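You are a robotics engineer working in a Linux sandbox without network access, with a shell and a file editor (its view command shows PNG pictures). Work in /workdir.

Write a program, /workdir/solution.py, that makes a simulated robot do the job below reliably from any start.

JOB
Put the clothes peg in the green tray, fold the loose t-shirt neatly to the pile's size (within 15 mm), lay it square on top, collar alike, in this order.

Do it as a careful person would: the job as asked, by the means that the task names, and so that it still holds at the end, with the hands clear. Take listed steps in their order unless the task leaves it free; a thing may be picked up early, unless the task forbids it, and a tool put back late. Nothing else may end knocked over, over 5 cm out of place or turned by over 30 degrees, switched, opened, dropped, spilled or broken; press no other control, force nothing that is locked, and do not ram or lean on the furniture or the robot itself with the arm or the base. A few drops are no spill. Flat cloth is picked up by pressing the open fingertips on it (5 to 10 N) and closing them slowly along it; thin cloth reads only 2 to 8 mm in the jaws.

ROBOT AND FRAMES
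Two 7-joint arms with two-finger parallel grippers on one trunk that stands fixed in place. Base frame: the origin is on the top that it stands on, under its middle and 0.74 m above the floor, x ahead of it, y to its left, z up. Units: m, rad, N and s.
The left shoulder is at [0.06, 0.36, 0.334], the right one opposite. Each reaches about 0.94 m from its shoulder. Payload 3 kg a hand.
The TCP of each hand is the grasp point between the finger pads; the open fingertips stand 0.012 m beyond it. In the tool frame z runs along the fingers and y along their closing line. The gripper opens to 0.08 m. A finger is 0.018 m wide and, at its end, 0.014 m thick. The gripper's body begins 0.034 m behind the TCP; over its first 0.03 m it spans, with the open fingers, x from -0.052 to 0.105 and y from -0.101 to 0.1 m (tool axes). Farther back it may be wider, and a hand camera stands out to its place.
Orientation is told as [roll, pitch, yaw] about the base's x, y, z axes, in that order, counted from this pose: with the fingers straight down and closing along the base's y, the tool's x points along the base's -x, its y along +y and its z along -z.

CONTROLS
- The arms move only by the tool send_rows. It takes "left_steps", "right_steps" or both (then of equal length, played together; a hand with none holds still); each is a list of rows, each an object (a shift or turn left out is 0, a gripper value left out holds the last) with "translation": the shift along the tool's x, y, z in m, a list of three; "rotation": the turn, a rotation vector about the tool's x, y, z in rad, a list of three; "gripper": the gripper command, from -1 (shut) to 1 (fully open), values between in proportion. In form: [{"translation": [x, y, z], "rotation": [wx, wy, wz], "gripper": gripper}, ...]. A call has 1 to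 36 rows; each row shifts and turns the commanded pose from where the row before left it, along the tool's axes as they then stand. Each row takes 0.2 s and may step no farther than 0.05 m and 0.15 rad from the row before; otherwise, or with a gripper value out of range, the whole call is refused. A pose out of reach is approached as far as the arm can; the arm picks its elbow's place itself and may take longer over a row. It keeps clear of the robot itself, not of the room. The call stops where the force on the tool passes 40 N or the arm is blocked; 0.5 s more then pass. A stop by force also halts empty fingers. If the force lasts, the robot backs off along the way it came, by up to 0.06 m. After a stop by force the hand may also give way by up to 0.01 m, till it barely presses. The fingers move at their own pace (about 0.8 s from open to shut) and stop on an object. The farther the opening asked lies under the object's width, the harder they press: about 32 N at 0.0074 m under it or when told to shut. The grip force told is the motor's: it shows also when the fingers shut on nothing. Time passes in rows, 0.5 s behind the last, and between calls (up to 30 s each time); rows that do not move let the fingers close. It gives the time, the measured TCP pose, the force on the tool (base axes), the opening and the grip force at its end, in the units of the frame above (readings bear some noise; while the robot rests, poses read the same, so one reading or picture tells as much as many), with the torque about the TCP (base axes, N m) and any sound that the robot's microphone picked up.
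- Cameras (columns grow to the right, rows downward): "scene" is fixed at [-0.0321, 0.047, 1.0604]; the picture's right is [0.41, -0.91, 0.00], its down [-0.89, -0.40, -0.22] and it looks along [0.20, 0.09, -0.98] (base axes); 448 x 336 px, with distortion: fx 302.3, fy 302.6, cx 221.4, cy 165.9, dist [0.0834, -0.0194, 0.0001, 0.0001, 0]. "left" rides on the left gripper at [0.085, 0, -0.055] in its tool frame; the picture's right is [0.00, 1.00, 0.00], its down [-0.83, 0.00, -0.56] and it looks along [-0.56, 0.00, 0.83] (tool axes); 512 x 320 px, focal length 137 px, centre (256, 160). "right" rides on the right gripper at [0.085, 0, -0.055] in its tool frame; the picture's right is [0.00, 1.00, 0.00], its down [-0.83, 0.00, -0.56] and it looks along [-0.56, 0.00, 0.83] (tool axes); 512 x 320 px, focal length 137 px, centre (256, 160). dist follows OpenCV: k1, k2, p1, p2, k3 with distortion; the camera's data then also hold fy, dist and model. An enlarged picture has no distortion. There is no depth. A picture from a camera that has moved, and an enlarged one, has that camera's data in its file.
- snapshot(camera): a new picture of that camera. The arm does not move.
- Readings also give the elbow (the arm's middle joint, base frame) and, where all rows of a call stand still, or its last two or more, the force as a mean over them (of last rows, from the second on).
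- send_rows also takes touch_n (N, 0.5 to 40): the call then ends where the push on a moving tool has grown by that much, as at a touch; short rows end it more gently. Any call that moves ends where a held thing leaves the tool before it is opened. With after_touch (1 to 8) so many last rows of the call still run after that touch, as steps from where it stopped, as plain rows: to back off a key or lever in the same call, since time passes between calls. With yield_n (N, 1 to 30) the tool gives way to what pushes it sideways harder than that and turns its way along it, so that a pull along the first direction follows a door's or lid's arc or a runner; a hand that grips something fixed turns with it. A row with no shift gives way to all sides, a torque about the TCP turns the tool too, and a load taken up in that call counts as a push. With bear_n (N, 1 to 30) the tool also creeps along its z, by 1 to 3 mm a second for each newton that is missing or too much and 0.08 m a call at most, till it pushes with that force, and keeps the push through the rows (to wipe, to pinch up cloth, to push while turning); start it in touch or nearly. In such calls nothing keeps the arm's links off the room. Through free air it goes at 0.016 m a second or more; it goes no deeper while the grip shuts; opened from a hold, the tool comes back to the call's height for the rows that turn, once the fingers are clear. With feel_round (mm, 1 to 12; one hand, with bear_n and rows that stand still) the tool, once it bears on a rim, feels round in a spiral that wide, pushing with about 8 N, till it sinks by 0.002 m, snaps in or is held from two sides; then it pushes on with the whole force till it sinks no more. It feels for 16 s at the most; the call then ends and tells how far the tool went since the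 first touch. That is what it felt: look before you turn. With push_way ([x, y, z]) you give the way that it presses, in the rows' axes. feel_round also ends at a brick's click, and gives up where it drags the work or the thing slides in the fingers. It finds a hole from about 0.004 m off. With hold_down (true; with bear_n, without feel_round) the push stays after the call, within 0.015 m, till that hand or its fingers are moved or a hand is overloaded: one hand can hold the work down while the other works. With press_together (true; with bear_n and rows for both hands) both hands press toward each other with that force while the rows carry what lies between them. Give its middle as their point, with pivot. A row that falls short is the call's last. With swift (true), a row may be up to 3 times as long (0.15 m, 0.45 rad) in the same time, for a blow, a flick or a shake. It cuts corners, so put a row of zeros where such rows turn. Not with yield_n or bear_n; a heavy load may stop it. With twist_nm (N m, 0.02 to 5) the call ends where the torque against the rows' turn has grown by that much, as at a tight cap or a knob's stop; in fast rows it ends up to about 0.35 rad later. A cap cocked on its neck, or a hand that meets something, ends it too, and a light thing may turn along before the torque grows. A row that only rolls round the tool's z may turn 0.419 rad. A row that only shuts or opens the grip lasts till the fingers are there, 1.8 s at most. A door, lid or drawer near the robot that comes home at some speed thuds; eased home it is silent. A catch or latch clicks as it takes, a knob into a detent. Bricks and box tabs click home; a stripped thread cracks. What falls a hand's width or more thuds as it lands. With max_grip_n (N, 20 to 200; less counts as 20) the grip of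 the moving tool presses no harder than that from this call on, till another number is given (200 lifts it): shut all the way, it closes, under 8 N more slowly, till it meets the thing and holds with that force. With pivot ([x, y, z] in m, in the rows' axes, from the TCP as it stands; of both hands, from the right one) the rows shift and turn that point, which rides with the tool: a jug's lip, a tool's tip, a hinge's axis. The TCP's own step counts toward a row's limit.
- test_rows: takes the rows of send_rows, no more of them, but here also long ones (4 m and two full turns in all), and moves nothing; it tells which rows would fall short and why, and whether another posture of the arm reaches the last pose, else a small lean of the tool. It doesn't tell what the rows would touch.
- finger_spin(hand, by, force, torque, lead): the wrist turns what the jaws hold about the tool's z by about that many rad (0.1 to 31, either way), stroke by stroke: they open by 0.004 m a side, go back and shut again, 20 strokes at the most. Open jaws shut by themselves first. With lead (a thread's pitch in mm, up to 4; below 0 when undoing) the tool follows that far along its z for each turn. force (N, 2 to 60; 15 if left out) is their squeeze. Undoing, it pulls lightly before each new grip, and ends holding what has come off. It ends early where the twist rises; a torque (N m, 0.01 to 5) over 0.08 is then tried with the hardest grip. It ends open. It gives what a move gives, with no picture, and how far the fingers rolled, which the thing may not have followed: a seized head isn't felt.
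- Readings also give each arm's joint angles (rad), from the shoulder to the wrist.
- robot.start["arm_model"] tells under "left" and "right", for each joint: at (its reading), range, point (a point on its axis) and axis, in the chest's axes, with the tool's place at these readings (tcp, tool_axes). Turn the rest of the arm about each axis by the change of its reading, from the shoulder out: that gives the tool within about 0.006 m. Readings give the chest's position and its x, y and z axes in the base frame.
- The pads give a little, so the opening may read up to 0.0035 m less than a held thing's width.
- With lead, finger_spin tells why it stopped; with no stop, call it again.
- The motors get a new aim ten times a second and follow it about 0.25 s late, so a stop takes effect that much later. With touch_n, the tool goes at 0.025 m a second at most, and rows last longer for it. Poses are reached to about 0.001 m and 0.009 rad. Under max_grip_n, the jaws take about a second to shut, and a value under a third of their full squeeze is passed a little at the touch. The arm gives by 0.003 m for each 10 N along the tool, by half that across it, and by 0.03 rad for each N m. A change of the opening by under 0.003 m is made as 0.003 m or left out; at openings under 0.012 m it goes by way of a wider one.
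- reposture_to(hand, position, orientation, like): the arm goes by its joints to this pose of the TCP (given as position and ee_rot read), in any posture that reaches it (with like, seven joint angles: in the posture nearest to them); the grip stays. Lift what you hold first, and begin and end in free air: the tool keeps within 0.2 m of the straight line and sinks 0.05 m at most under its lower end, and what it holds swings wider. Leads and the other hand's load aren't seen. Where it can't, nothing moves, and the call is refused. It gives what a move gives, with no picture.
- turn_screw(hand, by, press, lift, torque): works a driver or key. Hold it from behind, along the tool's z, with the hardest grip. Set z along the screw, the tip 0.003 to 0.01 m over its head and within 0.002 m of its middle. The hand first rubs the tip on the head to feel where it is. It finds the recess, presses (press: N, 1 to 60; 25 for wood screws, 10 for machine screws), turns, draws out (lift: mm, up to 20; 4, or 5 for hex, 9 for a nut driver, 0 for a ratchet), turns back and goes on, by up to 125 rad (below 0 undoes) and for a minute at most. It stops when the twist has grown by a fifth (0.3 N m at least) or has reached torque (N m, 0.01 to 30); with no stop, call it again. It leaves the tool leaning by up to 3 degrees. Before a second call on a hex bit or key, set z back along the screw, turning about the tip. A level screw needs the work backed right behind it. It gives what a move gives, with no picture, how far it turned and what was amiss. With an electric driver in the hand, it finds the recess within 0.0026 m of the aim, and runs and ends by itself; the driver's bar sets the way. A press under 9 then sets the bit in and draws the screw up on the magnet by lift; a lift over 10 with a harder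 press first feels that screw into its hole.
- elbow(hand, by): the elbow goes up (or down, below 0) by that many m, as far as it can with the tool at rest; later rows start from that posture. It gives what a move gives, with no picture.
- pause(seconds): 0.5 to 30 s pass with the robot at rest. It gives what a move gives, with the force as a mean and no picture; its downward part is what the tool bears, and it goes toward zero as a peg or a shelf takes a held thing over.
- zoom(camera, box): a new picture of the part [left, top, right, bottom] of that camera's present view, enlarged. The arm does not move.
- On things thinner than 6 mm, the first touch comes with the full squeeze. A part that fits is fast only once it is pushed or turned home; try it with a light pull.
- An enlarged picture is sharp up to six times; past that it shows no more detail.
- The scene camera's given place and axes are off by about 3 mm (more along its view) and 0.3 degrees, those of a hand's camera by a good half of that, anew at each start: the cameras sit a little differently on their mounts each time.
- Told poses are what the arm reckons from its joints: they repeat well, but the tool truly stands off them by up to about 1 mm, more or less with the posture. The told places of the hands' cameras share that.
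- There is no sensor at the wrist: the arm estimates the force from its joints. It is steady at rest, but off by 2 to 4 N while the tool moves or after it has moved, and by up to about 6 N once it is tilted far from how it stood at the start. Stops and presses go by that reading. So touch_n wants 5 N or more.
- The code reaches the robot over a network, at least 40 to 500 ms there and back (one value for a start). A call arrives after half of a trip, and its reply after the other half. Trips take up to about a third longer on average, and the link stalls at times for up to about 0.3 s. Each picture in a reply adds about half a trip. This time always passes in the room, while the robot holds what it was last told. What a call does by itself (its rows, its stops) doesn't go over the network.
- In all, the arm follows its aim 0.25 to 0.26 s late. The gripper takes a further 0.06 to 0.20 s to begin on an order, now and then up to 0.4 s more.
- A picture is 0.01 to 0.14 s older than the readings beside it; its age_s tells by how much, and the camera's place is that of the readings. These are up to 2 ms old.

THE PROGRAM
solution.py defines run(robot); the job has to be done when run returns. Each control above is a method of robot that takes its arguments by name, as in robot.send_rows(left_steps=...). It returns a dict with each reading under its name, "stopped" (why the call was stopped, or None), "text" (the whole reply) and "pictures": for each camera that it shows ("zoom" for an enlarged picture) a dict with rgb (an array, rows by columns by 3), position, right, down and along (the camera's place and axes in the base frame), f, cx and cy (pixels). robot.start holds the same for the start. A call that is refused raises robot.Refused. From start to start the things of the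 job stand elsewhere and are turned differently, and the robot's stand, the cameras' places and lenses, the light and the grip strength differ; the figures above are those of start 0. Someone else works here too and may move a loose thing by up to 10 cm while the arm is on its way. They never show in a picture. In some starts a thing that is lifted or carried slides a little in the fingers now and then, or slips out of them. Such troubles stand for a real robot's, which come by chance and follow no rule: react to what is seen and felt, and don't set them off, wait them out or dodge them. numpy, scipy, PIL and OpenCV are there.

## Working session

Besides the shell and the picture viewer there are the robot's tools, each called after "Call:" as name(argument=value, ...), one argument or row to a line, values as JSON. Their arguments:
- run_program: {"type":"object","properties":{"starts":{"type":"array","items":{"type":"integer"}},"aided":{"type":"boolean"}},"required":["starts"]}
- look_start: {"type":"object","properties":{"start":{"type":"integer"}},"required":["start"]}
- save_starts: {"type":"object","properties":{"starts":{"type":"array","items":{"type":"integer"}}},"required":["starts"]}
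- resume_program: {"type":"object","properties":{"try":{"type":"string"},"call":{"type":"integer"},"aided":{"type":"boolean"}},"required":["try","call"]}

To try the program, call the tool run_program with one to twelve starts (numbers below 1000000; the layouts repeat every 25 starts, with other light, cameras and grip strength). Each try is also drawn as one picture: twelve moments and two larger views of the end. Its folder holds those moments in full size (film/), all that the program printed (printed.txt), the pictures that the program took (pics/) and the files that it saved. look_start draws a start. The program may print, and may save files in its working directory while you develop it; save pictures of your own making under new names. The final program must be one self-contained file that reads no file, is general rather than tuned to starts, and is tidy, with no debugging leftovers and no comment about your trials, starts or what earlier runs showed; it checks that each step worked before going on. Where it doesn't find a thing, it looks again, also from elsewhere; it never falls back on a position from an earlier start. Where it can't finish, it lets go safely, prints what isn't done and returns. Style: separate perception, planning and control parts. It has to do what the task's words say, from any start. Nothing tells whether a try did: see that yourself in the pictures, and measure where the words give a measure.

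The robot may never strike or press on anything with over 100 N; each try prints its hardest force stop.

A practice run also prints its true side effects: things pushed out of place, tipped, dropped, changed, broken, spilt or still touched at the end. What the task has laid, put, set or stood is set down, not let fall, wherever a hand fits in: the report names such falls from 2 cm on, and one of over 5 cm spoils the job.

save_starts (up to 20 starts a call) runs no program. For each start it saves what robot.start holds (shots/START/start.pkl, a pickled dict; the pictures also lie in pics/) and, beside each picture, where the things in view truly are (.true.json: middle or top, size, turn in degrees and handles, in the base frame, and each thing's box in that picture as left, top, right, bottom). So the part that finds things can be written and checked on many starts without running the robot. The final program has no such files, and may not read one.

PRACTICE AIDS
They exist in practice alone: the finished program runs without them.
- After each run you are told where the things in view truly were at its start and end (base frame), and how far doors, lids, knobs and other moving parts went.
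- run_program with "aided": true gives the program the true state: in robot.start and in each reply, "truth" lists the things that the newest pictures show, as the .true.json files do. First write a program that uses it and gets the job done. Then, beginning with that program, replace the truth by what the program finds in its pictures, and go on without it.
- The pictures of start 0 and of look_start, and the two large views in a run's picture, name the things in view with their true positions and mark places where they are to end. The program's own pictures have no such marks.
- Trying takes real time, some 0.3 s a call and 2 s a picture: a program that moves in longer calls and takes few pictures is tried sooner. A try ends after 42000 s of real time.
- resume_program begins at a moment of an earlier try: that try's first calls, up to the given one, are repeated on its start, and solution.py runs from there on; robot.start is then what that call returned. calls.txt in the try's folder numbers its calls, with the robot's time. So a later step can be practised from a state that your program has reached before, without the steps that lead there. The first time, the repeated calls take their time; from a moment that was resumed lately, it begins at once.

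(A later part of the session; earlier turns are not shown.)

```bash
cd /workdir; cat src/50_plan.py
```

```text
# ================================================================ planning: the room and where things can go

SHIRT_EDGE = np.array([(0, 0.159), (0.08, 0.159), (0.16, 0.159), (0.25, 0.2), (0.33, 0.24), (0.385, 0.15), (0.41, 0.09),
                       (0.43, 0.04)])
SPREAD_EDGE = np.array([(-0.01, 0.16), (0.08, 0.16), (0.16, 0.17), (0.25, 0.21), (0.33, 0.24), (0.36, 0.15), (0.38, 0.05)])
TRAIL_EDGE = np.array([(-0.05, 0.04), (0.03, 0.09), (0.11, 0.1), (0.2, 0.1)])
HEM_INSET, SIDE_INSET = 0.008, 0.017
SPREAD_SPAN, SPREAD_DEPTH, HANG_DRAG = 0.45, 0.33, 0.32


def covered_by(edge):
    """Points all over a shape of which one edge is given; the other one is its mirror image."""
    return np.vstack([edge * [1, share] for share in (1, 0.5, 0, -0.5, -1)])


def area_points(box, spacing=0.04):
    grid = np.meshgrid(*[np.linspace(-s / 2, s / 2, math.ceil(s / spacing) + 1) for s in box.size])
    return box.world(np.stack(grid, -1).reshape(-1, 2))


def moved(box, centre):
    return Box(centre, box.angle, box.size, box.height)


class Room:
    """The table and what stands on it. The wall runs behind the long edge that is farther from the pile."""

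    def __init__(self, table, pile, tray, others):
        if table.size[1] > table.size[0]:
            table = Box(table.centre, table.angle + math.pi / 2, table.size[::-1])
        if table.local(pile.centre)[1] > 0:
            table = Box(table.centre, table.angle + math.pi, table.size)
        self.table, self.pile, self.pile_home, self.tray, self.others = table, pile, pile, tray, others

    def things(self):
        return [self.pile, self.tray, *self.others]

    def level(self, point):
        return max([thing.height for thing in self.things() if thing.gap(point) < 0.02], default=0.0)

    def wall_gap(self, points):
        """Distance from the wall, which is set back a little over the table's length."""
        local = self.table.local(points)
        inside = self.table.size[0] / 2 - 0.03 - np.abs(local[..., 0])
        before = self.table.size[1] / 2 - 0.015 - local[..., 1]
        jamb = np.hypot(np.maximum(inside, 0), np.maximum(before, 0)) + np.minimum(np.maximum(inside, before), 0)
        return np.minimum(before + 0.095, jamb)

    def fixed_gap(self, points):
        """Distance from everything on the table but the pile."""
        gaps = [dist(points, base) - BASE_RADIUS for base in SHOULDER.values()] + [dist(points, POST_FOOT) - POST_RADIUS]
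        return np.min(gaps + [thing.gap(points) for thing in [self.tray, *self.others]], 0)

    def ease(self, hand, points):
        """A rule of thumb for how far (m) points lie inside the area in which a hand can pinch."""
        reach = dist(points, SHOULDER[hand])
        return np.min([reach - 0.2, 0.8 - reach, dist(points, SHOULDER[OTHER[hand]]) - 0.2, dist(points, POST_FOOT) - 0.125,
                       self.wall_gap(points) - 0.11, points[..., 0] - 0.04, *[t.gap(points) - 0.08 for t in self.others]], 0)

    def pair_ease(self, left, right):
        """The same for both hands at once, whose arms must not cross."""
        gaps, sides = [], []
        for point, start, end in ((left, SHOULDER["right"], right), (right, SHOULDER["left"], left)):
            arm = end - start
            share = np.clip(((point - start) * arm).sum(-1) / (arm * arm).sum(-1), 0, 1)
            gaps.append(dist(point, start + share[..., None] * arm))
            sides.append((left_of(arm) * (point - start)).sum(-1))
        apart = np.where((sides[0] < 0) & (sides[1] > 0), -1, 1) * np.minimum(*gaps)
        return np.min([self.ease("left", left), self.ease("right", right), (apart - 0.03) / 2], 0)

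    def stacking_side(self):
        """On which side of the shirt's axis the left hand has to be to lay it on the pile."""
        return 1 if direction(self.pile_home.angle - math.pi / 2)[1] > 0 else -1


class Placements:
    """All ways to put a frame on the table before the robot, thinned out by one demand after another."""

    def __init__(self, room, step, turn):
        grid = np.meshgrid(np.arange(0.04, 0.72, step), np.arange(-0.5, 0.5, step), np.radians(np.arange(0, 360, turn)))
        self.room, self.origin, self.angle = room, np.stack(grid[:2], -1).reshape(-1, 2), grid[2].ravel()
        self.least, self.total = np.full(len(self.angle), 1.0), np.zeros(len(self.angle))
        self.demand(-room.table.gap(self.origin))

    def at(self, along, across):
        way = direction(self.angle)
        return self.origin + along * way + across * left_of(way)

    def demand(self, margin):
        self.least, self.total = np.minimum(self.least, margin), self.total + np.minimum(margin, 0.06)
        self.keep(self.least >= min(-0.025, self.least.max() - 0.02))

    def keep(self, chosen):
        self.origin, self.angle, self.least, self.total = (a[chosen] for a in (self.origin, self.angle, self.least, self.total))

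    def pair(self, along, across):
        """Ease with the left hand at that place and the right hand at its mirror image."""
        return self.room.pair_ease(self.at(along, across), self.at(along, -across))

    def clear(self, points, with_pile):
        """Demands that points lie free of other things."""
        self.keep(np.argsort(-self.score())[:6000])
        cover = np.stack([self.at(*point) for point in points], 1)
        self.demand(np.minimum(self.room.fixed_gap(cover) + 0.005, self.room.pile.gap(cover) if with_pile else 1).min(1))

    def score(self):
        return self.least + 0.007 * self.total

    def best(self, count=1):
        """The best frames that differ from each other, each with its least margin."""
        score, chosen = self.score(), []
        while len(chosen) < count and score.max() > -1:
            i = score.argmax()
            chosen.append((Box(self.origin[i], self.angle[i], (0, 0)), self.least[i]))
            score[dist(self.origin, self.origin[i]) + 0.2 * np.abs(wrap(self.angle - self.angle[i])) < 0.035] = -1
        return chosen


def flat_places(room, side, with_pile=True):
    """Where the shirt can be laid by its hem, the left hand on the given side, and then be folded and taken away."""
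    places, corner = Placements(room, 0.0125, 5), BODY_WIDTH / 2 - 0.01
    places.demand(places.pair(0.017, side * corner))
    places.demand(places.pair(0.4, side * corner) + 0.03)
    places.demand(places.pair(0.22, room.stacking_side() * 0.08))
    for sign in (1, -1):
        for point in ((0.017, sign * corner), (0.3, sign * 0.205), (0.385, sign * 0.074)):
            places.demand(-room.table.gap(places.at(*point)))
        ends = [(places.at(0.017, sign * a), places.at(0.3, sign * b)) for a, b in ((corner, 0.205), (0.04, -0.015))]
        places.demand(np.max([np.min([room.pair_ease(*two[::order]) for two in ends], 0) for order in (1, -1)], 0))
    places.demand(np.max([np.minimum(places.pair(0.385, s * 0.074), places.pair(0.04, s * 0.074)) for s in (1, -1)], 0))
    places.clear(covered_by(SHIRT_EDGE), with_pile)
    return places


def swap_places(room, side):
    """Where the shirt can be laid by its hem so that the hands can change corners."""
    places, corner = Placements(room, 0.02, 10), BODY_WIDTH / 2 - 0.01
    for sign in (1, -1):
        places.demand(places.pair(0.017, sign * corner))
        places.demand(-room.table.gap(places.at(0, sign * corner)) - 0.01)
        places.demand(0.03 - room.table.gap(places.at(0.35, sign * corner)))
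    places.demand(places.pair(0.4, side * corner) + 0.03)
    places.clear(covered_by(SHIRT_EDGE * [1, 0.85]), True)
    return places


def spread_places(room, side, with_pile=True):
    """Where the shirt can be laid by two far corners so that its trailing end can be taken up next."""
    places = Placements(room, 0.02, 10)
    places.demand(places.pair(SPREAD_DEPTH, side * SPREAD_SPAN / 2) + 0.01)
    places.demand(places.pair(0.02, side * 0.15))
    places.demand(places.pair(-0.05, side * SPREAD_SPAN / 2) + 0.045)
    for sign in (1, -1):
        places.demand(-room.table.gap(places.at(0, sign * 0.16)) - 0.01)
        places.demand(-room.table.gap(places.at(SPREAD_DEPTH, sign * SPREAD_SPAN / 2)) - 0.005)
    places.clear(covered_by(SPREAD_EDGE), with_pile)
    return places


def hang_places(room, holder, near):
    """Where one hand can let the shirt's lowest point touch down and draw it out, for the other hand to take."""
    places = Placements(room, 0.02, 10)
    places.demand(room.ease(holder, places.at(-0.07, 0)) + 0.01)
    for tail in ((0.0, 0.0), (0.1, 0.04), (0.1, -0.04)):
        hands = {holder: places.at(HANG_DRAG, 0), OTHER[holder]: places.at(*tail)}
        places.demand(room.pair_ease(**hands))
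        places.demand(-room.table.gap(places.at(*tail)) - 0.04)
    towards = unit(SHOULDER[holder] - SHOULDER[OTHER[holder]])
    places.demand(0.1 * direction(places.angle) @ towards - 0.01)
    places.clear(covered_by(TRAIL_EDGE), True)
    places.least = np.minimum(places.least, 0.05) - 0.05 * dist(places.at(0.19, 0), near)
    return places


# ================================================================ planning: sliding the pile

MOST_SLANT, FINGER_REACH, PUSH_LEAN = 0.45, 0.009, 0.4


def edge_points(box):
    return cut(box.corners()[[0, 1, 2, 3, 0]], [11] * 4)


def no_cloth(points):
    return np.ones(points.shape[:-1])


def pile_gap(room, pile, centres, cloth):
    """Room (m) round the pile at many centres; cloth gives the distance of points from the loose shirt."""
    points = centres[..., None, :] + edge_points(moved(pile, (0, 0)))
    return np.minimum(room.fixed_gap(points), cloth(points)).min(-1)


def slide_margin(room, pile, cloth, starts, ends):
    """Room to spare (m) as the pile slides straight; it need not have more than it starts with."""
    gaps = [pile_gap(room, pile, starts + share * (ends - starts), cloth) for share in np.linspace(0, 1, 7)]
    return np.minimum(np.min(gaps, 0) - np.minimum(gaps[0], 0.008) + 0.003, -room.table.gap(ends) - 0.1)


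def pushed_side(pile, shift):
    """For shifts of the pile: the heading of the side that is pushed and the middle of the fingers, from its centre."""
    quarter = np.round(wrap(heading(shift) - pile.angle) / (math.pi / 2))
    angle, depth = pile.angle + quarter * math.pi / 2, pile.size[quarter.astype(int) % 2] / 2
    slant = wrap(heading(shift) - angle)
    way = direction(angle)
    return angle, slant, -(depth + FINGER_REACH)[..., None] * way - (0.7 * depth * np.tan(slant))[..., None] * left_of(way)


def push_margin(room, pile, starts, ends):
    """Room to spare (m) for pushes from the side by a hand that leans back."""
    starts, ends = np.broadcast_arrays(starts, ends)
    angle, slant, contact = pushed_side(pile, ends - starts)
    way = direction(angle)
    ease = lambda hand, at: np.minimum(room.ease(hand, at - 0.04 * way), 0.255 - np.abs(dist(at - 0.1 * way, SHOULDER[hand]) - 0.55))
    margins = [0.1 * (MOST_SLANT - np.abs(slant)), slide_margin(room, pile, no_cloth, starts, ends),
               np.max([np.minimum(ease(hand, starts + contact), ease(hand, ends + contact)) for hand in HANDS], 0)]
    margins += [room.fixed_gap(starts + contact - back * way + across * left_of(way)) - 0.012
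                for back, across in ((0.015, 0.05), (0.015, -0.05), (0.05, 0.0))]
    return np.min(margins, 0)


def slide_stops(pile, goal, margin_of):
    """The stops of the shortest way, of one or two straight legs, by which the pile gets to a goal; or None."""
    if dist(pile.centre, goal) < 0.004 or margin_of(pile.centre, goal) > 0:
        return [goal]
    vias = area_points(Box((pile.centre + goal) / 2, pile.angle, (0.36, 0.36)), 0.02)
    margin = np.minimum(margin_of(pile.centre, vias), margin_of(vias, goal))
    cost = dist(vias, pile.centre) + dist(vias, goal) - 4 * np.minimum(margin, 0.02) + 10 * (margin <= 0)
    return [vias[cost.argmin()], goal] if margin.max() > 0 else None


def drag_stops(room, goal, cloth):
    pile = moved(goal, room.pile.centre)
    return slide_stops(pile, goal.centre, functools.partial(slide_margin, room, pile, cloth))


def homeward_stops(room, pile):
    return slide_stops(pile, room.pile_home.centre, functools.partial(push_margin, room, pile))


def is_home(room, pile):
    return dist(pile.centre, room.pile_home.centre) < 0.025 and abs(wrap(pile.angle - room.pile_home.angle)) < 0.2


def pile_spots(room):
    return area_points(Box(room.pile_home.centre, room.table.angle, (0.599, 0.279)), 0.02)


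def parking_place(room, cloth):
    """Where the pile leaves enough room to spread and fold the shirt, as near its home as can be."""
    home, spots, scores = room.pile_home, pile_spots(room), []
    for places_for, edge in ((flat_places, SHIRT_EDGE), (spread_places, SPREAD_EDGE)):
        by_side = []
        for places in (places_for(room, side, False) for side in (1, -1)):
            places.keep(np.argsort(-places.least)[:200])
            cover = np.stack([places.at(*point) for point in covered_by(edge)], 1)
            by_side.append([np.minimum(places.least, moved(home, s).gap(cover).min(1) - 0.012).max() for s in spots])
        scores.append(np.max(by_side, 0))
    worth = np.minimum(scores, 0.03).T @ [1, 0.5] - 0.02 * dist(spots, home.centre) - 0.004 * (dist(spots, room.pile.centre) > 0.015)
    options = (moved(home, spot) for spot in spots[np.argsort(-worth)[:60]])
    return next((pile for pile in options if drag_stops(room, pile, cloth)), room.pile)


# ================================================================ planning: moves

HOVER, PINCH_HEIGHT, BOTH_LAYERS = 0.115, 0.0138, 0.0026
PINCH_TURNS = (0.0, math.pi / 2)


class Move:
    """Waypoints of one hand or both from taking hold to letting go, how far each may be bent, and how to let go.

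    Hanging cloth is left to come to rest before the landing, which is made of so many last waypoints."""

    def __init__(self, paths, slack, step=0.035, bite=0.032, thickness=0.0, release=0.02, wipe=(0.0, 0.0), twist=0.7,
                 either_way=True, landing=0):
        self.paths, self.slack = {hand: np.array(path) for hand, path in paths.items()}, list(slack)
        self.step, self.bite, self.release, self.wipe = step, bite, release, np.broadcast_to(wipe, (2, 2))
        self.thickness, self.twist, self.either_way, self.landing = thickness, twist, either_way, landing

    def landing_spot(self):
        return np.mean([path[[-1 - self.landing, -1], :2] for path in self.paths.values()], (0, 1))

    def in_full(self):
        """The paths with two more waypoints at each end: free air, where two hands keep well apart, and the approach
        before the hold; the wipe and free air after letting go."""
        paths = {}
        for hand, path in self.paths.items():
            wiped = path[-1] + np.r_[self.wipe[HANDS.index(hand)], 0, 0, 0, 0]
            ends = np.array([raised(end, end[2] + HOVER * (end[2] < HOVER)) for end in (path[0], wiped)])
            if len(self.paths) == 2:
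                apart = (path - self.paths[OTHER[hand]])[[0, -1], :2]
< truncated 71 characters >rt, 0), 0)[:, None] / 2
            paths[hand] = np.vstack([ends[0], raised(path[0], min(path[0, 2] + 0.04, ends[0, 2])), path, wiped, ends[1]])
        return paths, [LOW, self.slack[0], *self.slack, self.slack[-1], LOW]


def bar(left, right, z):
    """The line between the two hands: its middle, height, heading from right to left, and half its length."""
    return np.r_[(left + right) / 2, z, math.pi / 2 + wrap(heading(left - right) - math.pi / 2), dist(left, right) / 2]


def bar_in(frame, along, across, z):
    """The bar with the left hand at that place in a frame and the right hand at its mirror image."""
    return bar(frame.world([along, across]), frame.world([along, -across]), z)


def paths_of(bars):
    """Waypoints of both hands for a series of bars; the fingers close across the bar."""
    return {hand: [pose(b[:2] + sign * b[4] * direction(b[3]), b[2], b[3]) for b in bars]
            for hand, sign in zip(HANDS, (1, -1))}


def lift_to(start, goal, lean=(0.0, 0.0)):
    """Bars that rise from start to the height of goal and turn over to it."""
    first = start + np.r_[lean, 0.5 * (goal[2] - start[2]), 0, 0]
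    top = np.r_[0.75 * first[:2] + 0.25 * goal[:2], goal[2], start[3], (start[4] + goal[4]) / 2]
    legs = math.ceil(abs(goal[3] - start[3]) / 0.5 + 1e-6)
    return [first, *np.linspace(top, goal, legs + 1)]


def pinch_pose(corner, turn):
    return pose(corner.point + 0.014 * corner.inward, PINCH_HEIGHT, heading(corner.inward) + turn)


def hang_move(hand, grip, frame):
    """Lifts the shirt by one point till it hangs free, then draws it out on the table with its lowest point last."""
    yaw = grip[5] + wrap(frame.angle - grip[5], math.pi)
    stops = [(-0.07, 0.58), (-0.07, 0.53), (HANG_DRAG, 0.22)]
    path = [grip, raised(grip, 0.3)] + [pose(frame.world([along, 0]), z, yaw) for along, z in stops]
    return Move({hand: path}, [PINCHING, ALOFT, ALOFT, ALOFT, ALOFT], step=0.045)


def spread_move(grips, span, frame, side):
    """Draws two held points apart in the air and lays what hangs between them on the table."""
    across = side * min(span, SPREAD_SPAN) / 2
    stops = [(-0.06, 0.44), (-0.06, 0.33), (SPREAD_DEPTH - 0.05, 0.07), (SPREAD_DEPTH, 0.025)]
    lay = [bar_in(frame, along, across, z) for along, z in stops]
    start = bar(grips["left"][:2], grips["right"][:2], np.mean([grip[2] for grip in grips.values()]))
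    lift = lift_to(start, lay[0])
    paths = {hand: np.array(path) for hand, path in paths_of([start, *lift, *lay[1:]]).items()}
    for hand, path in paths.items():
        twist = wrap(grips[hand][5] - start[3], math.pi)
        path[:, 5] += grips[hand][5] - start[3] - twist
        path[1, 5] += twist / 2
        path[0] = grips[hand]
    return Move(paths, [PINCHING] + [ALOFT] * (len(lift) + 1) + [LOW, SETTING_DOWN], step=0.04, release=0.035,
                wipe=0.03 * direction(frame.angle), landing=3)


def hem_move(left, right, inward, frame, side):
    """Lifts the shirt by the corners of its hem and lays it down collar first, with the hem at the frame's origin."""
    grips = [a + SIDE_INSET * unit(b - a) + HEM_INSET * inward for a, b in ((left, right), (right, left))]
    across = side * (BODY_WIDTH / 2 - SIDE_INSET)
    stops = [(0.445, 0.47), (0.435, 0.43), (0.085, 0.1), (0.0, 0.022)]
    lay = [bar_in(frame, 0.015 + along, across, z) for along, z in stops]
    start = bar(*grips, PINCH_HEIGHT)
    lift = lift_to(start, lay[0], 0.1 * inward)
    return Move(paths_of([start, *lift, *lay[1:]]), [PINCHING] + [ALOFT] * (len(lift) + 1) + [LOW, SETTING_DOWN],
                step=0.04, thickness=BOTH_LAYERS, release=0.018, wipe=-0.035 * direction(frame.angle), landing=3)


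def fold_arc(grip, goal, yaw, z_end, steepness):
    rise = steepness * dist(grip, goal) / 2
    heights = [PINCH_HEIGHT, 0.02 + 0.6 * rise, 0.022 + rise, max(0.022 + 0.55 * rise, z_end + 0.01), z_end]
    return [pose(grip + share * (goal - grip), z, yaw) for share, z in zip((0, 0.15, 0.5, 0.85, 1), heights)]


def fold_moves(arcs, thickness, wipe):
    """A fold along two arcs, for either sharing of them between the hands."""
    return [Move(dict(zip(HANDS, arcs[::order])), [PINCHING, LOW, LOW, LOW, SETTING_DOWN], step=0.03,
                 thickness=thickness, wipe=wipe) for order in (1, -1)]


def side_fold_moves(shape, side, lines):
    """Folds one side with its sleeve, so that the fold lies that far across at the hem and at the sleeve."""
    sleeve = side * shape.edge(side, 0.29, 0.32).mean()
    along = 0.315 if sleeve > BODY_WIDTH / 2 + 0.02 else 0.33
    outer = side * min(side * shape.edge(side, along - 0.01, along + 0.01).mean() - 0.011, 0.215)
    hem = shape.edge(side, 0.015, 0.04).mean() - side * HEM_INSET
    grips = [(shape.end(-1, hem - side * 0.02, hem).mean() + SIDE_INSET, hem), (along, outer)]
    arcs = [fold_arc(shape.at(a, c), shape.at(a, 2 * line + side * bend - c), shape.frame.angle, z_end, 0.85)
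            for (a, c), line, bend, z_end in zip(grips, lines, (0.010, 0.036), (0.028, 0.034))]
    return fold_moves(arcs, BOTH_LAYERS, -side * 0.02 * left_of(direction(shape.frame.angle)))


def cross_fold_moves(shape, length):
    """Folds the hem's end of a strip over onto the collar's end, which keeps the given length."""
    neck = shape.neck()[0]
    line, moves = neck - length - 0.014, []
    upper, lower = shape.middle(neck - 0.15, neck - 0.06).mean(), shape.middle(0.015, 0.05).mean()
    for half in (0.056, 0.065, 0.074):
        arcs = [fold_arc(shape.at(HEM_INSET, lower + across), shape.at(2 * line - 0.012, upper + across),
                         shape.frame.angle + math.pi / 2, 0.043, 0.9) for across in (half, -half)]
        moves += fold_moves(arcs, 1.5 * BOTH_LAYERS, 0.03 * direction(shape.frame.angle))
    return moves


def bars_over(pile, across):
    """Bars by which a folded shirt that hangs from its fold is laid on the pile, collar first."""
    stops = ((0.13, 0.3), (0.13, 0.218), (0.01, 0.125), (0.021 - pile.size[0] / 2, 0.033))
    return [bar_in(pile, along, -across, pile.height + z) for along, z in stops]


def stack_move(shape, pile, side, gain):
    """Lifts the folded shirt by its fold and lays it on the pile face up; the upper part grows by gain."""
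    across = side * max(shape.width(0.02, 0.05).mean() / 2 - 0.012, 0.076)
    start, lay = bar_in(shape.frame, gain, across, 0.017), bars_over(pile, across + side * 0.002)
    lift = lift_to(start, lay[0], 0.08 * direction(shape.frame.angle))
    return Move(paths_of([start, *lift, *lay[1:]]), [PINCHING] + [LEANING] * (len(lift) + 3), bite=0.034, twist=0.4,
                thickness=2 * BOTH_LAYERS, release=0.03, wipe=np.outer((0.012, -0.012), direction(lay[-1][3])), landing=3)


def ideal_shape(frame, start=0.0, half_width=1.0):
    """The outline that a shirt lying in a frame has once it is folded in to a half width and up to a start."""
    edge = cut(np.r_[SHIRT_EDGE, SHIRT_EDGE[::-1] * [1, -1], SHIRT_EDGE[:1]], [80] * 16)
    return Shape(frame.world(np.clip(edge, (start, -half_width), (1.0, half_width))), frame.world([start, 0]), frame.angle)


def hem_corners(frame, side):
    """The corners of the hem of a shirt lying in a frame, the one on the given side first."""
    return [frame.world([0, sign * BODY_WIDTH / 2]) for sign in (side, -side)]


class Workplace:
    """Frames in which the shirt can be worked on while the pile stands where it does, each with the left hand's side."""

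    START, LANDING, WHOLE = slice(5), slice(-6, None), slice(None)

    def __init__(self, planner):
        self.planner, self.room = planner, planner.room

    def rehearsed(self, places, steps_at):
        """The best of some places in which the arms have room for all steps; a step is a choice of moves and a part."""
        options, rated = [(margin, frame, side) for side in (1, -1) for frame, margin in places(self.room, side).best(6)], []
        for margin, frame, side in sorted(options, key=lambda option: -option[0]):
            least = margin + 0.015
            for moves, part in steps_at(frame, side):
                least = min(least, self.planner.spare_for(moves, part)) if least > -0.03 else least
            rated.append((least, frame, side))
            if sum(option[0] > 0.006 for option in rated) == 2:
                break
        rated.sort(key=lambda option: -min(option[0], 0.006))
        return [option[1:] for option in rated[:3] if option[0] >= min(rated[0][0] - 0.004, 0.0)]

    def folding(self):
        def steps_at(frame, side):
            flat, strip, package = ideal_shape(frame), ideal_shape(frame, 0.0, 0.09), ideal_shape(frame, 0.21, 0.09)
            return [([stack_move(package, self.room.pile, self.room.stacking_side(), 0.015)], self.START),
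                    ([hem_move(*hem_corners(frame, side), direction(frame.angle), frame, side)], self.LANDING),
                    (cross_fold_moves(strip, 0.217)[::-1][:2], self.WHOLE),
                    *[(side_fold_moves(flat, sign, (sign * 0.09,) * 2), self.WHOLE) for sign in (1, -1)]]

        return self.rehearsed(flat_places, steps_at)

    def swapping(self):
        def steps_at(frame, side):
            inward = direction(frame.angle)
            return [([hem_move(*hem_corners(frame, -side), inward, *self.folding[0])], self.WHOLE),
                    ([hem_move(*hem_corners(frame, side), inward, frame, side)], self.LANDING)]

        return self.rehearsed(swap_places, steps_at)

    def spreading(self):
        def steps_at(frame, side):
            grips = {hand: path[0] for hand, path in paths_of([bar_in(frame, 0.2, side * 0.2, PINCH_HEIGHT)]).items()}
            return [([spread_move(grips, SPREAD_SPAN, frame, side)], self.LANDING),
                    ([hem_move(*hem_corners(frame, side), direction(frame.angle), frame, side)], self.START)]

        return self.rehearsed(spread_places, steps_at)


def stacking_options(planner, cloth):
    """The pile as it stands, then where else both hands are likely to reach over it and it can be pushed home from."""
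    room, home, options = planner.room, planner.room.pile_home, []
    for turn in (0.0, 0.18, -0.18, 0.36, -0.36):
        turned, spots = Box(home.centre, home.angle + turn, home.size, home.height), pile_spots(room)
        fit = (pile_gap(room, turned, spots, cloth) > 0.006) & (dist(spots, home.centre) >= (abs(turn) - 0.18) / 1.5)
        options += [moved(turned, spot) for spot in spots[fit]]
    poses = {hand: np.array(path) for hand, path in paths_of(
        [b for pile in options for b in bars_over(pile, room.stacking_side() * 0.083)[::3]]).items()}
    poses["left"][:, 5] += math.pi
    for hand in HANDS:
        poses[hand][:, 3:5] = np.clip(likely_lean(hand, poses), np.negative(LEANING[:2]), LEANING[:2])
    worth = np.minimum(planner.standing_spare(poses).reshape(-1, 2).min(1), 0.012) - [
        0.1 * dist(pile.centre, home.centre) + 0.04 * abs(pile.angle - home.angle) - 0.01 * is_home(room, pile) for pile in options]
    if worth.max() < 0.015 or is_home(room, room.pile):
        yield room.pile
    for pile in (options[i] for i in np.argsort(-worth)[:80]):
        if drag_stops(room, pile, cloth) and (is_home(room, pile) or homeward_stops(room, pile)):
            yield pile


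def stacking_place(planner, package):
    """Where the pile has to stand for both hands to lay the folded shirt on it."""
    room, standing, rated = planner.room, planner.room.pile, []
    for pile in itertools.islice(stacking_options(planner, box_around(package.outline).gap), 25):
        room.pile = pile
        rated.append((planner.spare_for([stack_move(package, pile, room.stacking_side(), 0.015)]), pile))
        room.pile = standing
        if rated[-1][0] > (0.004 if pile is standing else 0.01):
            break
    return max(rated, key=lambda option: option[0], default=(0, standing))[1]


def drag_moves(pile, shift, turn):
    """Slides and turns the bare pile with the open fingertips of either hand on top."""
    start, z = pile.centre - 0.1 * shift, pile.height + 0.008
    yaws = {hand: heading(start - SHOULDER[hand]) for hand in sorted(HANDS, key=lambda hand: abs(dist(start, SHOULDER[hand]) - 0.5))}
    return [Move({hand: [pose(start, z, yaw, lean), pose(start + shift, z, yaw + turn, lean)]}, [RIGID] * 2,
                 twist=0.5, either_way=False) for lean in (0.0, 0.3, 0.55) for hand, yaw in yaws.items()]


def push_moves(pile, goal, turn):
    """Slides the pile from the side with the open fingers of either hand, which leans back to clear what lies on it."""
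    angle, _, contact = pushed_side(pile, goal - pile.centre)
    way, yaw = direction(angle), float(angle) + math.pi
    stops = [(pile.centre + contact - 0.018 * way, yaw), (goal + turn_2d(turn) @ contact, yaw + turn)]
    stops.append((stops[1][0] - 0.02 * way, yaw + turn))
    return [Move({hand: [pose(xy, 0.018, y, PUSH_LEAN) for xy, y in stops]}, [(0.0, 0.05, 0.0)] * 3, twist=0.0, either_way=False)
            for hand in sorted(HANDS, key=lambda hand: dist(SHOULDER[hand], goal))]


def handover_place(room, cloth):
    """A free place on the table that both hands reach."""
    spots = area_points(WORK_AREA, 0.02)
    margins = [room.ease(hand, spots) - 0.1 for hand in HANDS] + [
        gap - 0.1 for gap in (-room.table.gap(spots), room.fixed_gap(spots), room.pile.gap(spots), 0.03 - cloth.depth(spots))]
    return Box(spots[np.argmax(np.min(margins, 0))], 0.0, PEG_SIZE)


def peg_moves(planner, peg, tray):
    """Takes the peg across its middle and sets it down along the tray, leaning no more than the room demands."""
    options = []
    for hand, roll, pitch, turn, skew in itertools.product(HANDS, (0, 0.2, -0.2), np.linspace(-0.6, 0.6, 7),
                                                           np.add.outer((0, math.pi), (0, 0.3, -0.3, 0.55, -0.55)).ravel(),
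                                                           (0, 0.4, -0.4)):
        z = 0.0145 + tip_rise(pitch) + 0.03 * abs(roll)
        sweep = wrap(heading(tray.centre - SHOULDER[hand]) - heading(peg.centre - SHOULDER[hand]))
        yaw = peg.angle + turn
        end = yaw + sweep + wrap(tray.angle + skew - yaw - sweep, math.pi)
        path = [pose(peg.centre, z, yaw, pitch, roll), pose(peg.centre, 0.13, yaw, pitch, roll),
                pose(tray.centre, 0.2, end, pitch, roll), pose(tray.centre, z + 0.006, end, pitch, roll)]
        options.append((hand, path, 0.03 * abs(roll) + 0.012 * (abs(pitch) + abs(wrap(turn, math.pi)) + abs(skew))))
    worth = np.concatenate([np.minimum(planner.standing_spare({hand: [o[1][::3] for o in options if o[0] == hand]}).min(-1), 0.02)
                            for hand in HANDS]) - [o[2] for o in options]
    return (Move({options[i][0]: options[i][1]}, [RIGID, LOW, LOW, (0.1, 0.15, 0.1)], step=0.045, release=0.028,
                 twist=0.0, either_way=False) for i in np.argsort(-worth))
```

```bash
cd /workdir; ls dev; grep -n -B14 -A3 'STOPPED' runs/051_start5/calllog.txt | cut -c1-170 | head -40; cat dev/tl.py
```

```text
__pycache__
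a.png
all.sh
b.png
balls.py
base.py
c.png
calls.py
d.png
ed.py
ev.py
ev2.py
exp.py
expB.py
explib.py
fake.py
fk.py
fk55.py
fs.py
hemv.py
hooks.py
hs.py
kin.py
last.sh
lg.sh
lg2.sh
lib.py
logbot.py
m0.png
m1.py
m18.png
m9.png
mini.py
mk.sh
mont.py
post.py
pz.py
reachmap.py
room_truth.py
search.py
sg.py
sheet.py
sheet2.py
sheet3.py
sp.sh
st.py
sum.sh
t.py
t1.py
t2.py
t3.py
t4.py
t5.py
t6.py
tl.py
tr.py
truthroom.py
tv.py
util.py
variant
x1.py
xm.py
zs.py
248-[108 35m] shut {'left': '25/5N', 'right': '20/2N'}
249-#109 send_rows 1 cpu 0.0 real 17.1s t=224.5
250-    left p=[0.1058, 0.1193, 0.0168] rot=[0.002, 0.286, -1.981] F=[0.0, 1.4, 5.6] w=0.0152 g=0.0 J=[1.328, 0.215, -0.017, 2.941, -0.695, 0.274, 0.026]
251-    right p=[0.3343, 0.3047, 0.0161] rot=[-0.002, 0.171, 0.758] F=[-1.9, 0.5, 1.1] w=0.0158 g=0.1 J=[1.127, 1.065, 0.054, 1.199, 0.021, 1.037, 0.387]
252-#110 send_rows 1 cpu 0.0 real 19.2s t=225.4
253-    left p=[0.1069, 0.1199, 0.0298] rot=[0.0, 0.286, -1.979] F=[0.3, 0.9, 2.1] w=0.0155 g=0.0 J=[1.295, 0.145, 0.031, 2.967, -0.613, 0.312, -0.044]
254-    right p=[0.3357, 0.3044, 0.0287] rot=[-0.002, 0.171, 0.766] F=[-1.0, 0.5, -0.1] w=0.016 g=0.1 J=[1.126, 1.04, 0.056, 1.208, 0.017, 1.052, 0.38]
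255-#111 send_rows 1 cpu 0.0 real 11.4s t=226.6
256-    left p=[0.1075, 0.1204, 0.03] rot=[0.0, 0.286, -1.986] F=[1.1, 0.2, 1.9] w=0.0395 g=0.1 J=[1.295, 0.145, 0.028, 2.967, -0.62, 0.314, -0.047]
257-    right p=[0.3356, 0.3043, 0.0285] rot=[-0.002, 0.171, 0.766] F=[-0.8, 0.7, -0.1] w=0.04 g=0.0 J=[1.126, 1.04, 0.056, 1.21, 0.017, 1.052, 0.38]
258-#112 send_rows 2 cpu 0.0 real 14.2s t=227.8
259-    left p=[0.1056, 0.1192, 0.0168] rot=[0.007, 0.286, -1.985] F=[-0.4, 0.3, 3.0] w=0.0395 g=0.1 J=[1.328, 0.215, -0.016, 2.939, -0.716, 0.276, 0.044]
260-    right p=[0.3355, 0.3058, 0.0157] rot=[-0.004, 0.168, 0.761] F=[-0.5, 0.5, 2.0] w=0.0398 g=0.1 J=[1.127, 1.07, 0.054, 1.19, 0.016, 1.04, 0.387]
261-#113 send_rows 5 cpu 0.0 real 56.5s t=230.1
262:[113 37m] STOPPED send_rows stopped in row 3 (left hand): the force on the tool passed its limit at 55 N (the readings are from after the stop); the commanded pose is
263-    left p=[0.1059, 0.1189, 0.0168] rot=[0.009, 0.286, -1.981] F=[-1.1, 0.8, 3.3] w=0.01 g=0.6 J=[1.328, 0.215, -0.017, 2.939, -0.716, 0.276, 0.045]
264-    right p=[0.3361, 0.3057, 0.0164] rot=[-0.003, 0.16, 0.759] F=[-1.0, 0.0, 0.9] w=0.0092 g=0.3 J=[1.127, 1.065, 0.054, 1.201, 0.016, 1.028, 0.389]
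265-    TEXT stopped in row 3 (left hand): the force on the tool passed its limit at 55 N (the readings are from after the stop); the commanded pose is now the measured o
# tiles of all whole looks: python3 tl.py run start start ...
from lib import *
run=sys.argv[1]; N=int(os.environ.get('N',180)); W=int(os.environ.get('W',10)); T=[]
for s in sys.argv[2:]:
    s,*rng=s.split(':'); lo,hi=(map(int,rng) if rng else (0,9999))
    last=None
    for L,f in looks_of(f'/workdir/runs/{run}_start{s}'):
        if L['stage'] in ('make_room','move_peg') or not lo<=L['n']<=hi: continue
        if os.environ.get('ST') and L['stage'] not in os.environ['ST'].split(): continue
        def mark(im,px,c):
            h=c and c.whole and c.hem()
            if h: cv2.line(im,px(h[0]),px(h[1]),(0,0,0),1)
        try: T.append(tile(L,f,N=N,mark=mark,half=float(os.environ.get('H',0.33)),centre=L['spot'] if L['stage']=='stack' else None))
        except Exception as e: print(s,L['n'],e)
T+=[np.zeros_like(T[0])]*(-len(T)%W)
cv2.imwrite('/tmp/t.png',np.vstack([np.hstack(T[i:i+W]) for i in range(0,len(T),W)]))
```

```bash
cd /workdir; cat src/30_cloth.py
```

```text
# ================================================================ perception: the loose shirt

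BODY_WIDTH, SHIRT_LENGTH, UNFURLED_AREA, LARGEST_FOLD = 0.318, 0.43, 0.087, (0.231, 0.189)
Corner = collections.namedtuple("Corner", "point inward angle")


def hidden_by(box, view, picture, z):
    """The part of a top view at height z that a box covers in the picture."""
    eye = np.asarray(picture["position"])
    corners = np.vstack([eye[:2] + (box.corners() - eye[:2]) * (eye[2] - z) / (eye[2] - h) for h in (0, box.height)])
    cells = (view.area.local(corners) + view.area.size / 2) / view.step
    mask = np.zeros(view.seen.shape, "u1")
    return cv2.fillConvexPoly(mask, cv2.convexHull(cells[:, ::-1].round().astype("i4")), 1) > 0


def find_cloth(picture, spot, room, z=0.004):
    """The largest patch of cloth on the table that is not the pile, or None."""
    view = TopView(picture, around(spot, 0.96), z)
    hidden = view.grown(hidden_by(room.pile, view, picture, z) | hidden_by(room.tray, view, picture, z), 0.008)
    plain = (view.warmth > CLOTH_WARMTH) & ~hidden & (room.table.gap(view.points) < 0.012)
    blobs = view.blobs(view.opened(view.closed(plain, 0.004), 0.003), 0.004)
    return Cloth(view, blobs[0], plain) if blobs else None


class Cloth:
    """The outline of a patch of cloth, running anticlockwise, and what can be told from it."""

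    def __init__(self, view, mask, plain):
        self.area, self.step = view.area, view.step
        self.outline = ndimage.gaussian_filter1d(view.outline(mask), 1.0, axis=0, mode="wrap")
        self.centre, self.size = view.points[mask].mean(0), mask.sum() * view.step ** 2
        if (left_of(self.outline - self.centre) * np.roll(self.outline - self.centre, -1, 0)).sum() < 0:
            self.outline = self.outline[::-1]
        self.whole = not (view.grown(mask, 0.006) & ~view.seen).any()
        self.shows_print = (view.opened(mask & ~plain, 0.004).sum() * view.step ** 2) > 3e-4
        self.depths = (ndimage.distance_transform_edt(mask) - ndimage.distance_transform_edt(~mask)).astype("f4") * view.step

    def depth(self, points):
        """How far points lie inside the outline; below 0 outside."""
        cells = (self.area.local(points) + self.area.size / 2) / self.step
        return ndimage.map_coordinates(self.depths, cells.reshape(-1, 2).T, order=1, mode="nearest").reshape(cells.shape[:-1])

    def farthest(self, way):
        return self.outline[np.argmax(self.outline @ way)]

    def corners(self, widest=2.45):
        span = round(0.03 / self.step)
        before, after = (np.roll(self.outline, shift, 0) - self.outline for shift in (span, -span))
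        angles = (heading(before) - heading(after)) % (2 * math.pi)
        sharpest = (angles == ndimage.minimum_filter1d(angles, span + 1, mode="wrap")) & (angles < widest)
        return [Corner(self.outline[i], direction(heading(after[i]) + angles[i] / 2), angles[i]) for i in np.flatnonzero(sharpest)]

    def hem(self):
        """The two corners between which a straight edge of the body's width runs, with square sides; or None."""
        found = []
        for a, b in itertools.permutations([corner.point for corner in self.corners()], 2):
            side = np.linspace(0.02, 0.17, 10)[:, None] * unit(left_of(b - a))
            misfit = np.abs(self.depth(np.vstack([np.linspace(a, b, 20), a + side, b + side]))).mean()
            if 0.8 < dist(a, b) / BODY_WIDTH < 1.1 and misfit < 0.014 and self.size > UNFURLED_AREA:
                found.append((misfit, a, b))
        return min(found, key=lambda option: option[0])[1:] if found else None


class Shape:
    """An outline measured along an axis that runs from the hem toward the collar; across is to its left."""

    def __init__(self, outline, origin, angle):
        self.outline, self.frame = outline, Box(origin, angle, (0, 0))
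        self.along, self.across = self.frame.local(outline).T

    def at(self, along, across):
        return self.frame.world([along, across])

    def edge(self, side, low, high):
        """Where one long edge lies across the axis, at even steps between two places along it."""
        near = np.abs(self.along - np.linspace(low, high, 9)[:, None]) < 0.004
        return side * np.where(near, side * self.across, 0).max(1)

    def middle(self, low, high):
        return (self.edge(1, low, high) + self.edge(-1, low, high)) / 2

    def width(self, low, high):
        return self.edge(1, low, high) - self.edge(-1, low, high)

    def end(self, side, low, high):
        """Where one end lies along the axis, at even steps between two places across it."""
        near = np.abs(self.across - np.linspace(low, high, 9)[:, None]) < 0.004
        return side * np.where(near, side * self.along, -1).max(1)

    def neck(self, side=1):
        """The middle between the two tips of the collar at one end, along and across."""
        tips = [np.argmax(np.where(np.abs(self.across - 0.055 * sign) < 0.04,
                                   side * self.along + 0.2 * sign * self.across, -1)) for sign in (1, -1)]
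        return self.along[tips].mean(), self.across[tips].mean()

    def centred(self, low, high):
        """The same cloth, measured along the middle between its long edges and from its near end on."""
        slope, offset = np.polyfit(np.linspace(low, high, 9), self.middle(low, high), 1)
        turned = Shape(self.outline, self.at(0, offset), self.frame.angle + math.atan(slope))
        return Shape(self.outline, turned.at(np.median(turned.end(-1, -0.07, 0.07)), 0), turned.frame.angle)


def spread_shape(cloth, hem):
    shape = Shape(cloth.outline, (hem[0] + hem[1]) / 2, heading(hem[1] - hem[0]) + math.pi / 2).centred(0.03, 0.21)
    along, across = shape.neck()
    return Shape(cloth.outline, shape.frame.centre, shape.frame.angle + np.clip(across / max(along, 0.2), -0.05, 0.05))


def lies_flat(shape, tolerance):
    """Whether the body shows its full width and length, straight, with the shoulders out."""
    length, off_middle = shape.neck()
    sides = [np.abs(side * shape.edge(side, 0.03, 0.2) - BODY_WIDTH / 2).mean() for side in (1, -1)]
    shoulders = [side * shape.edge(side, 0.27, 0.34).mean() for side in (1, -1)]
    return (abs(length - SHIRT_LENGTH) < 1.5 * tolerance and abs(off_middle) < tolerance and max(sides) < tolerance
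            and min(shoulders) > BODY_WIDTH / 2 - tolerance and shape.width(0.03, 0.2).mean() > BODY_WIDTH - 0.8 * tolerance)


def strip_fault(strip, width):
    """By how much (m) a shirt with its sides folded in misses the width, straight edges or a collar in the middle."""
    length, off_middle = strip.neck()
    upper = strip.width(0.22, length - 0.05)
    return max(np.ptp(strip.across) - width, width - 0.004 - upper.mean(), width + 0.006 - np.ptp(strip.across),
               0.8 * abs(off_middle), 0.5 * abs(length - SHIRT_LENGTH))


def package_fault(package, length, width):
    """By how much (m) a folded shirt is too wide, has its fold askew or has its hem stand out past the collar."""
    return max(np.ptp(package.across) - width - 0.004, 0.7 * np.ptp(package.end(-1, -0.07, 0.07)),
               package.along.max() - length - 0.015)


def stack_fault(picture, pile):
    """By how much (m) the shirt on the pile stands out over its edges or has its print off the middle."""
    view = TopView(picture, around(pile.centre, 0.5, pile.angle), pile.height + 0.014)
    plain = view.warmth > CLOTH_WARMTH
    blob = nearest_blob(view, view.blobs(view.opened(plain, 0.003), 0.01), pile.centre)
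    prints = [] if blob is None else view.blobs(view.opened(blob & ~plain, 0.008), 0.0015)
    if not prints:
        return 1.0
    over = (np.abs(view.local[blob]) - pile.size / 2).max()
    misfit = np.abs(np.ptp(view.local[blob], axis=0) - pile.size).max()
    return max(over, misfit, 0.7 * abs(view.local[prints[0]][:, 1].mean()))


def outer_corners(cloth, shape):
    """The corners of a laid-out shirt that stand farthest out toward its sleeves."""
    return [max(cloth.corners(2.7), key=lambda corner: shape.frame.local(corner.point) @ [0.45, side]) for side in (1, -1)]


def tail_corner(cloth, drawn):
    """The last tip of cloth that has been drawn out in a direction."""
    tip = cloth.farthest(-drawn)
    corners = [corner for corner in cloth.corners(2.3) if (corner.point - tip) @ drawn < 0.025]
    return min(corners, key=lambda corner: corner.angle * 0.02 + corner.point @ drawn, default=Corner(tip, drawn, math.pi))


def sleeve_tips(cloth, held):
    """For a shirt that was laid down by two points across its body: the deepest corner and the held one far from it."""
    corners = cloth.corners(2.7)
    down = unit(left_of(held[1] - held[0]))
    down = down * np.sign((cloth.centre - held[0]) @ down)
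    anchor = max(held, key=lambda point: dist(point, cloth.farthest(down)))
    way = down + 0.8 * unit(sum(held) - 2 * anchor)
    near = min(corners, key=lambda corner: dist(corner.point, anchor) + 0.01 * corner.angle)
    deep = [corner for corner in corners if (corner.point - anchor) @ down > 0.12] or corners
    return near, max(deep, key=lambda corner: corner.point @ way - 0.02 * corner.angle)
```

```bash
cd /workdir/dev; ST="fold stack" N=200 W=9 H=0.3 python3 tl.py 051 5 25 27 29 31 32 33 35 37 48; cp /tmp/t.png /tmp/folds.png; ST="lay_flat" N=150 W=12 python3 tl.py 051 5 25 34 33 27
```

```text
(no output)
```

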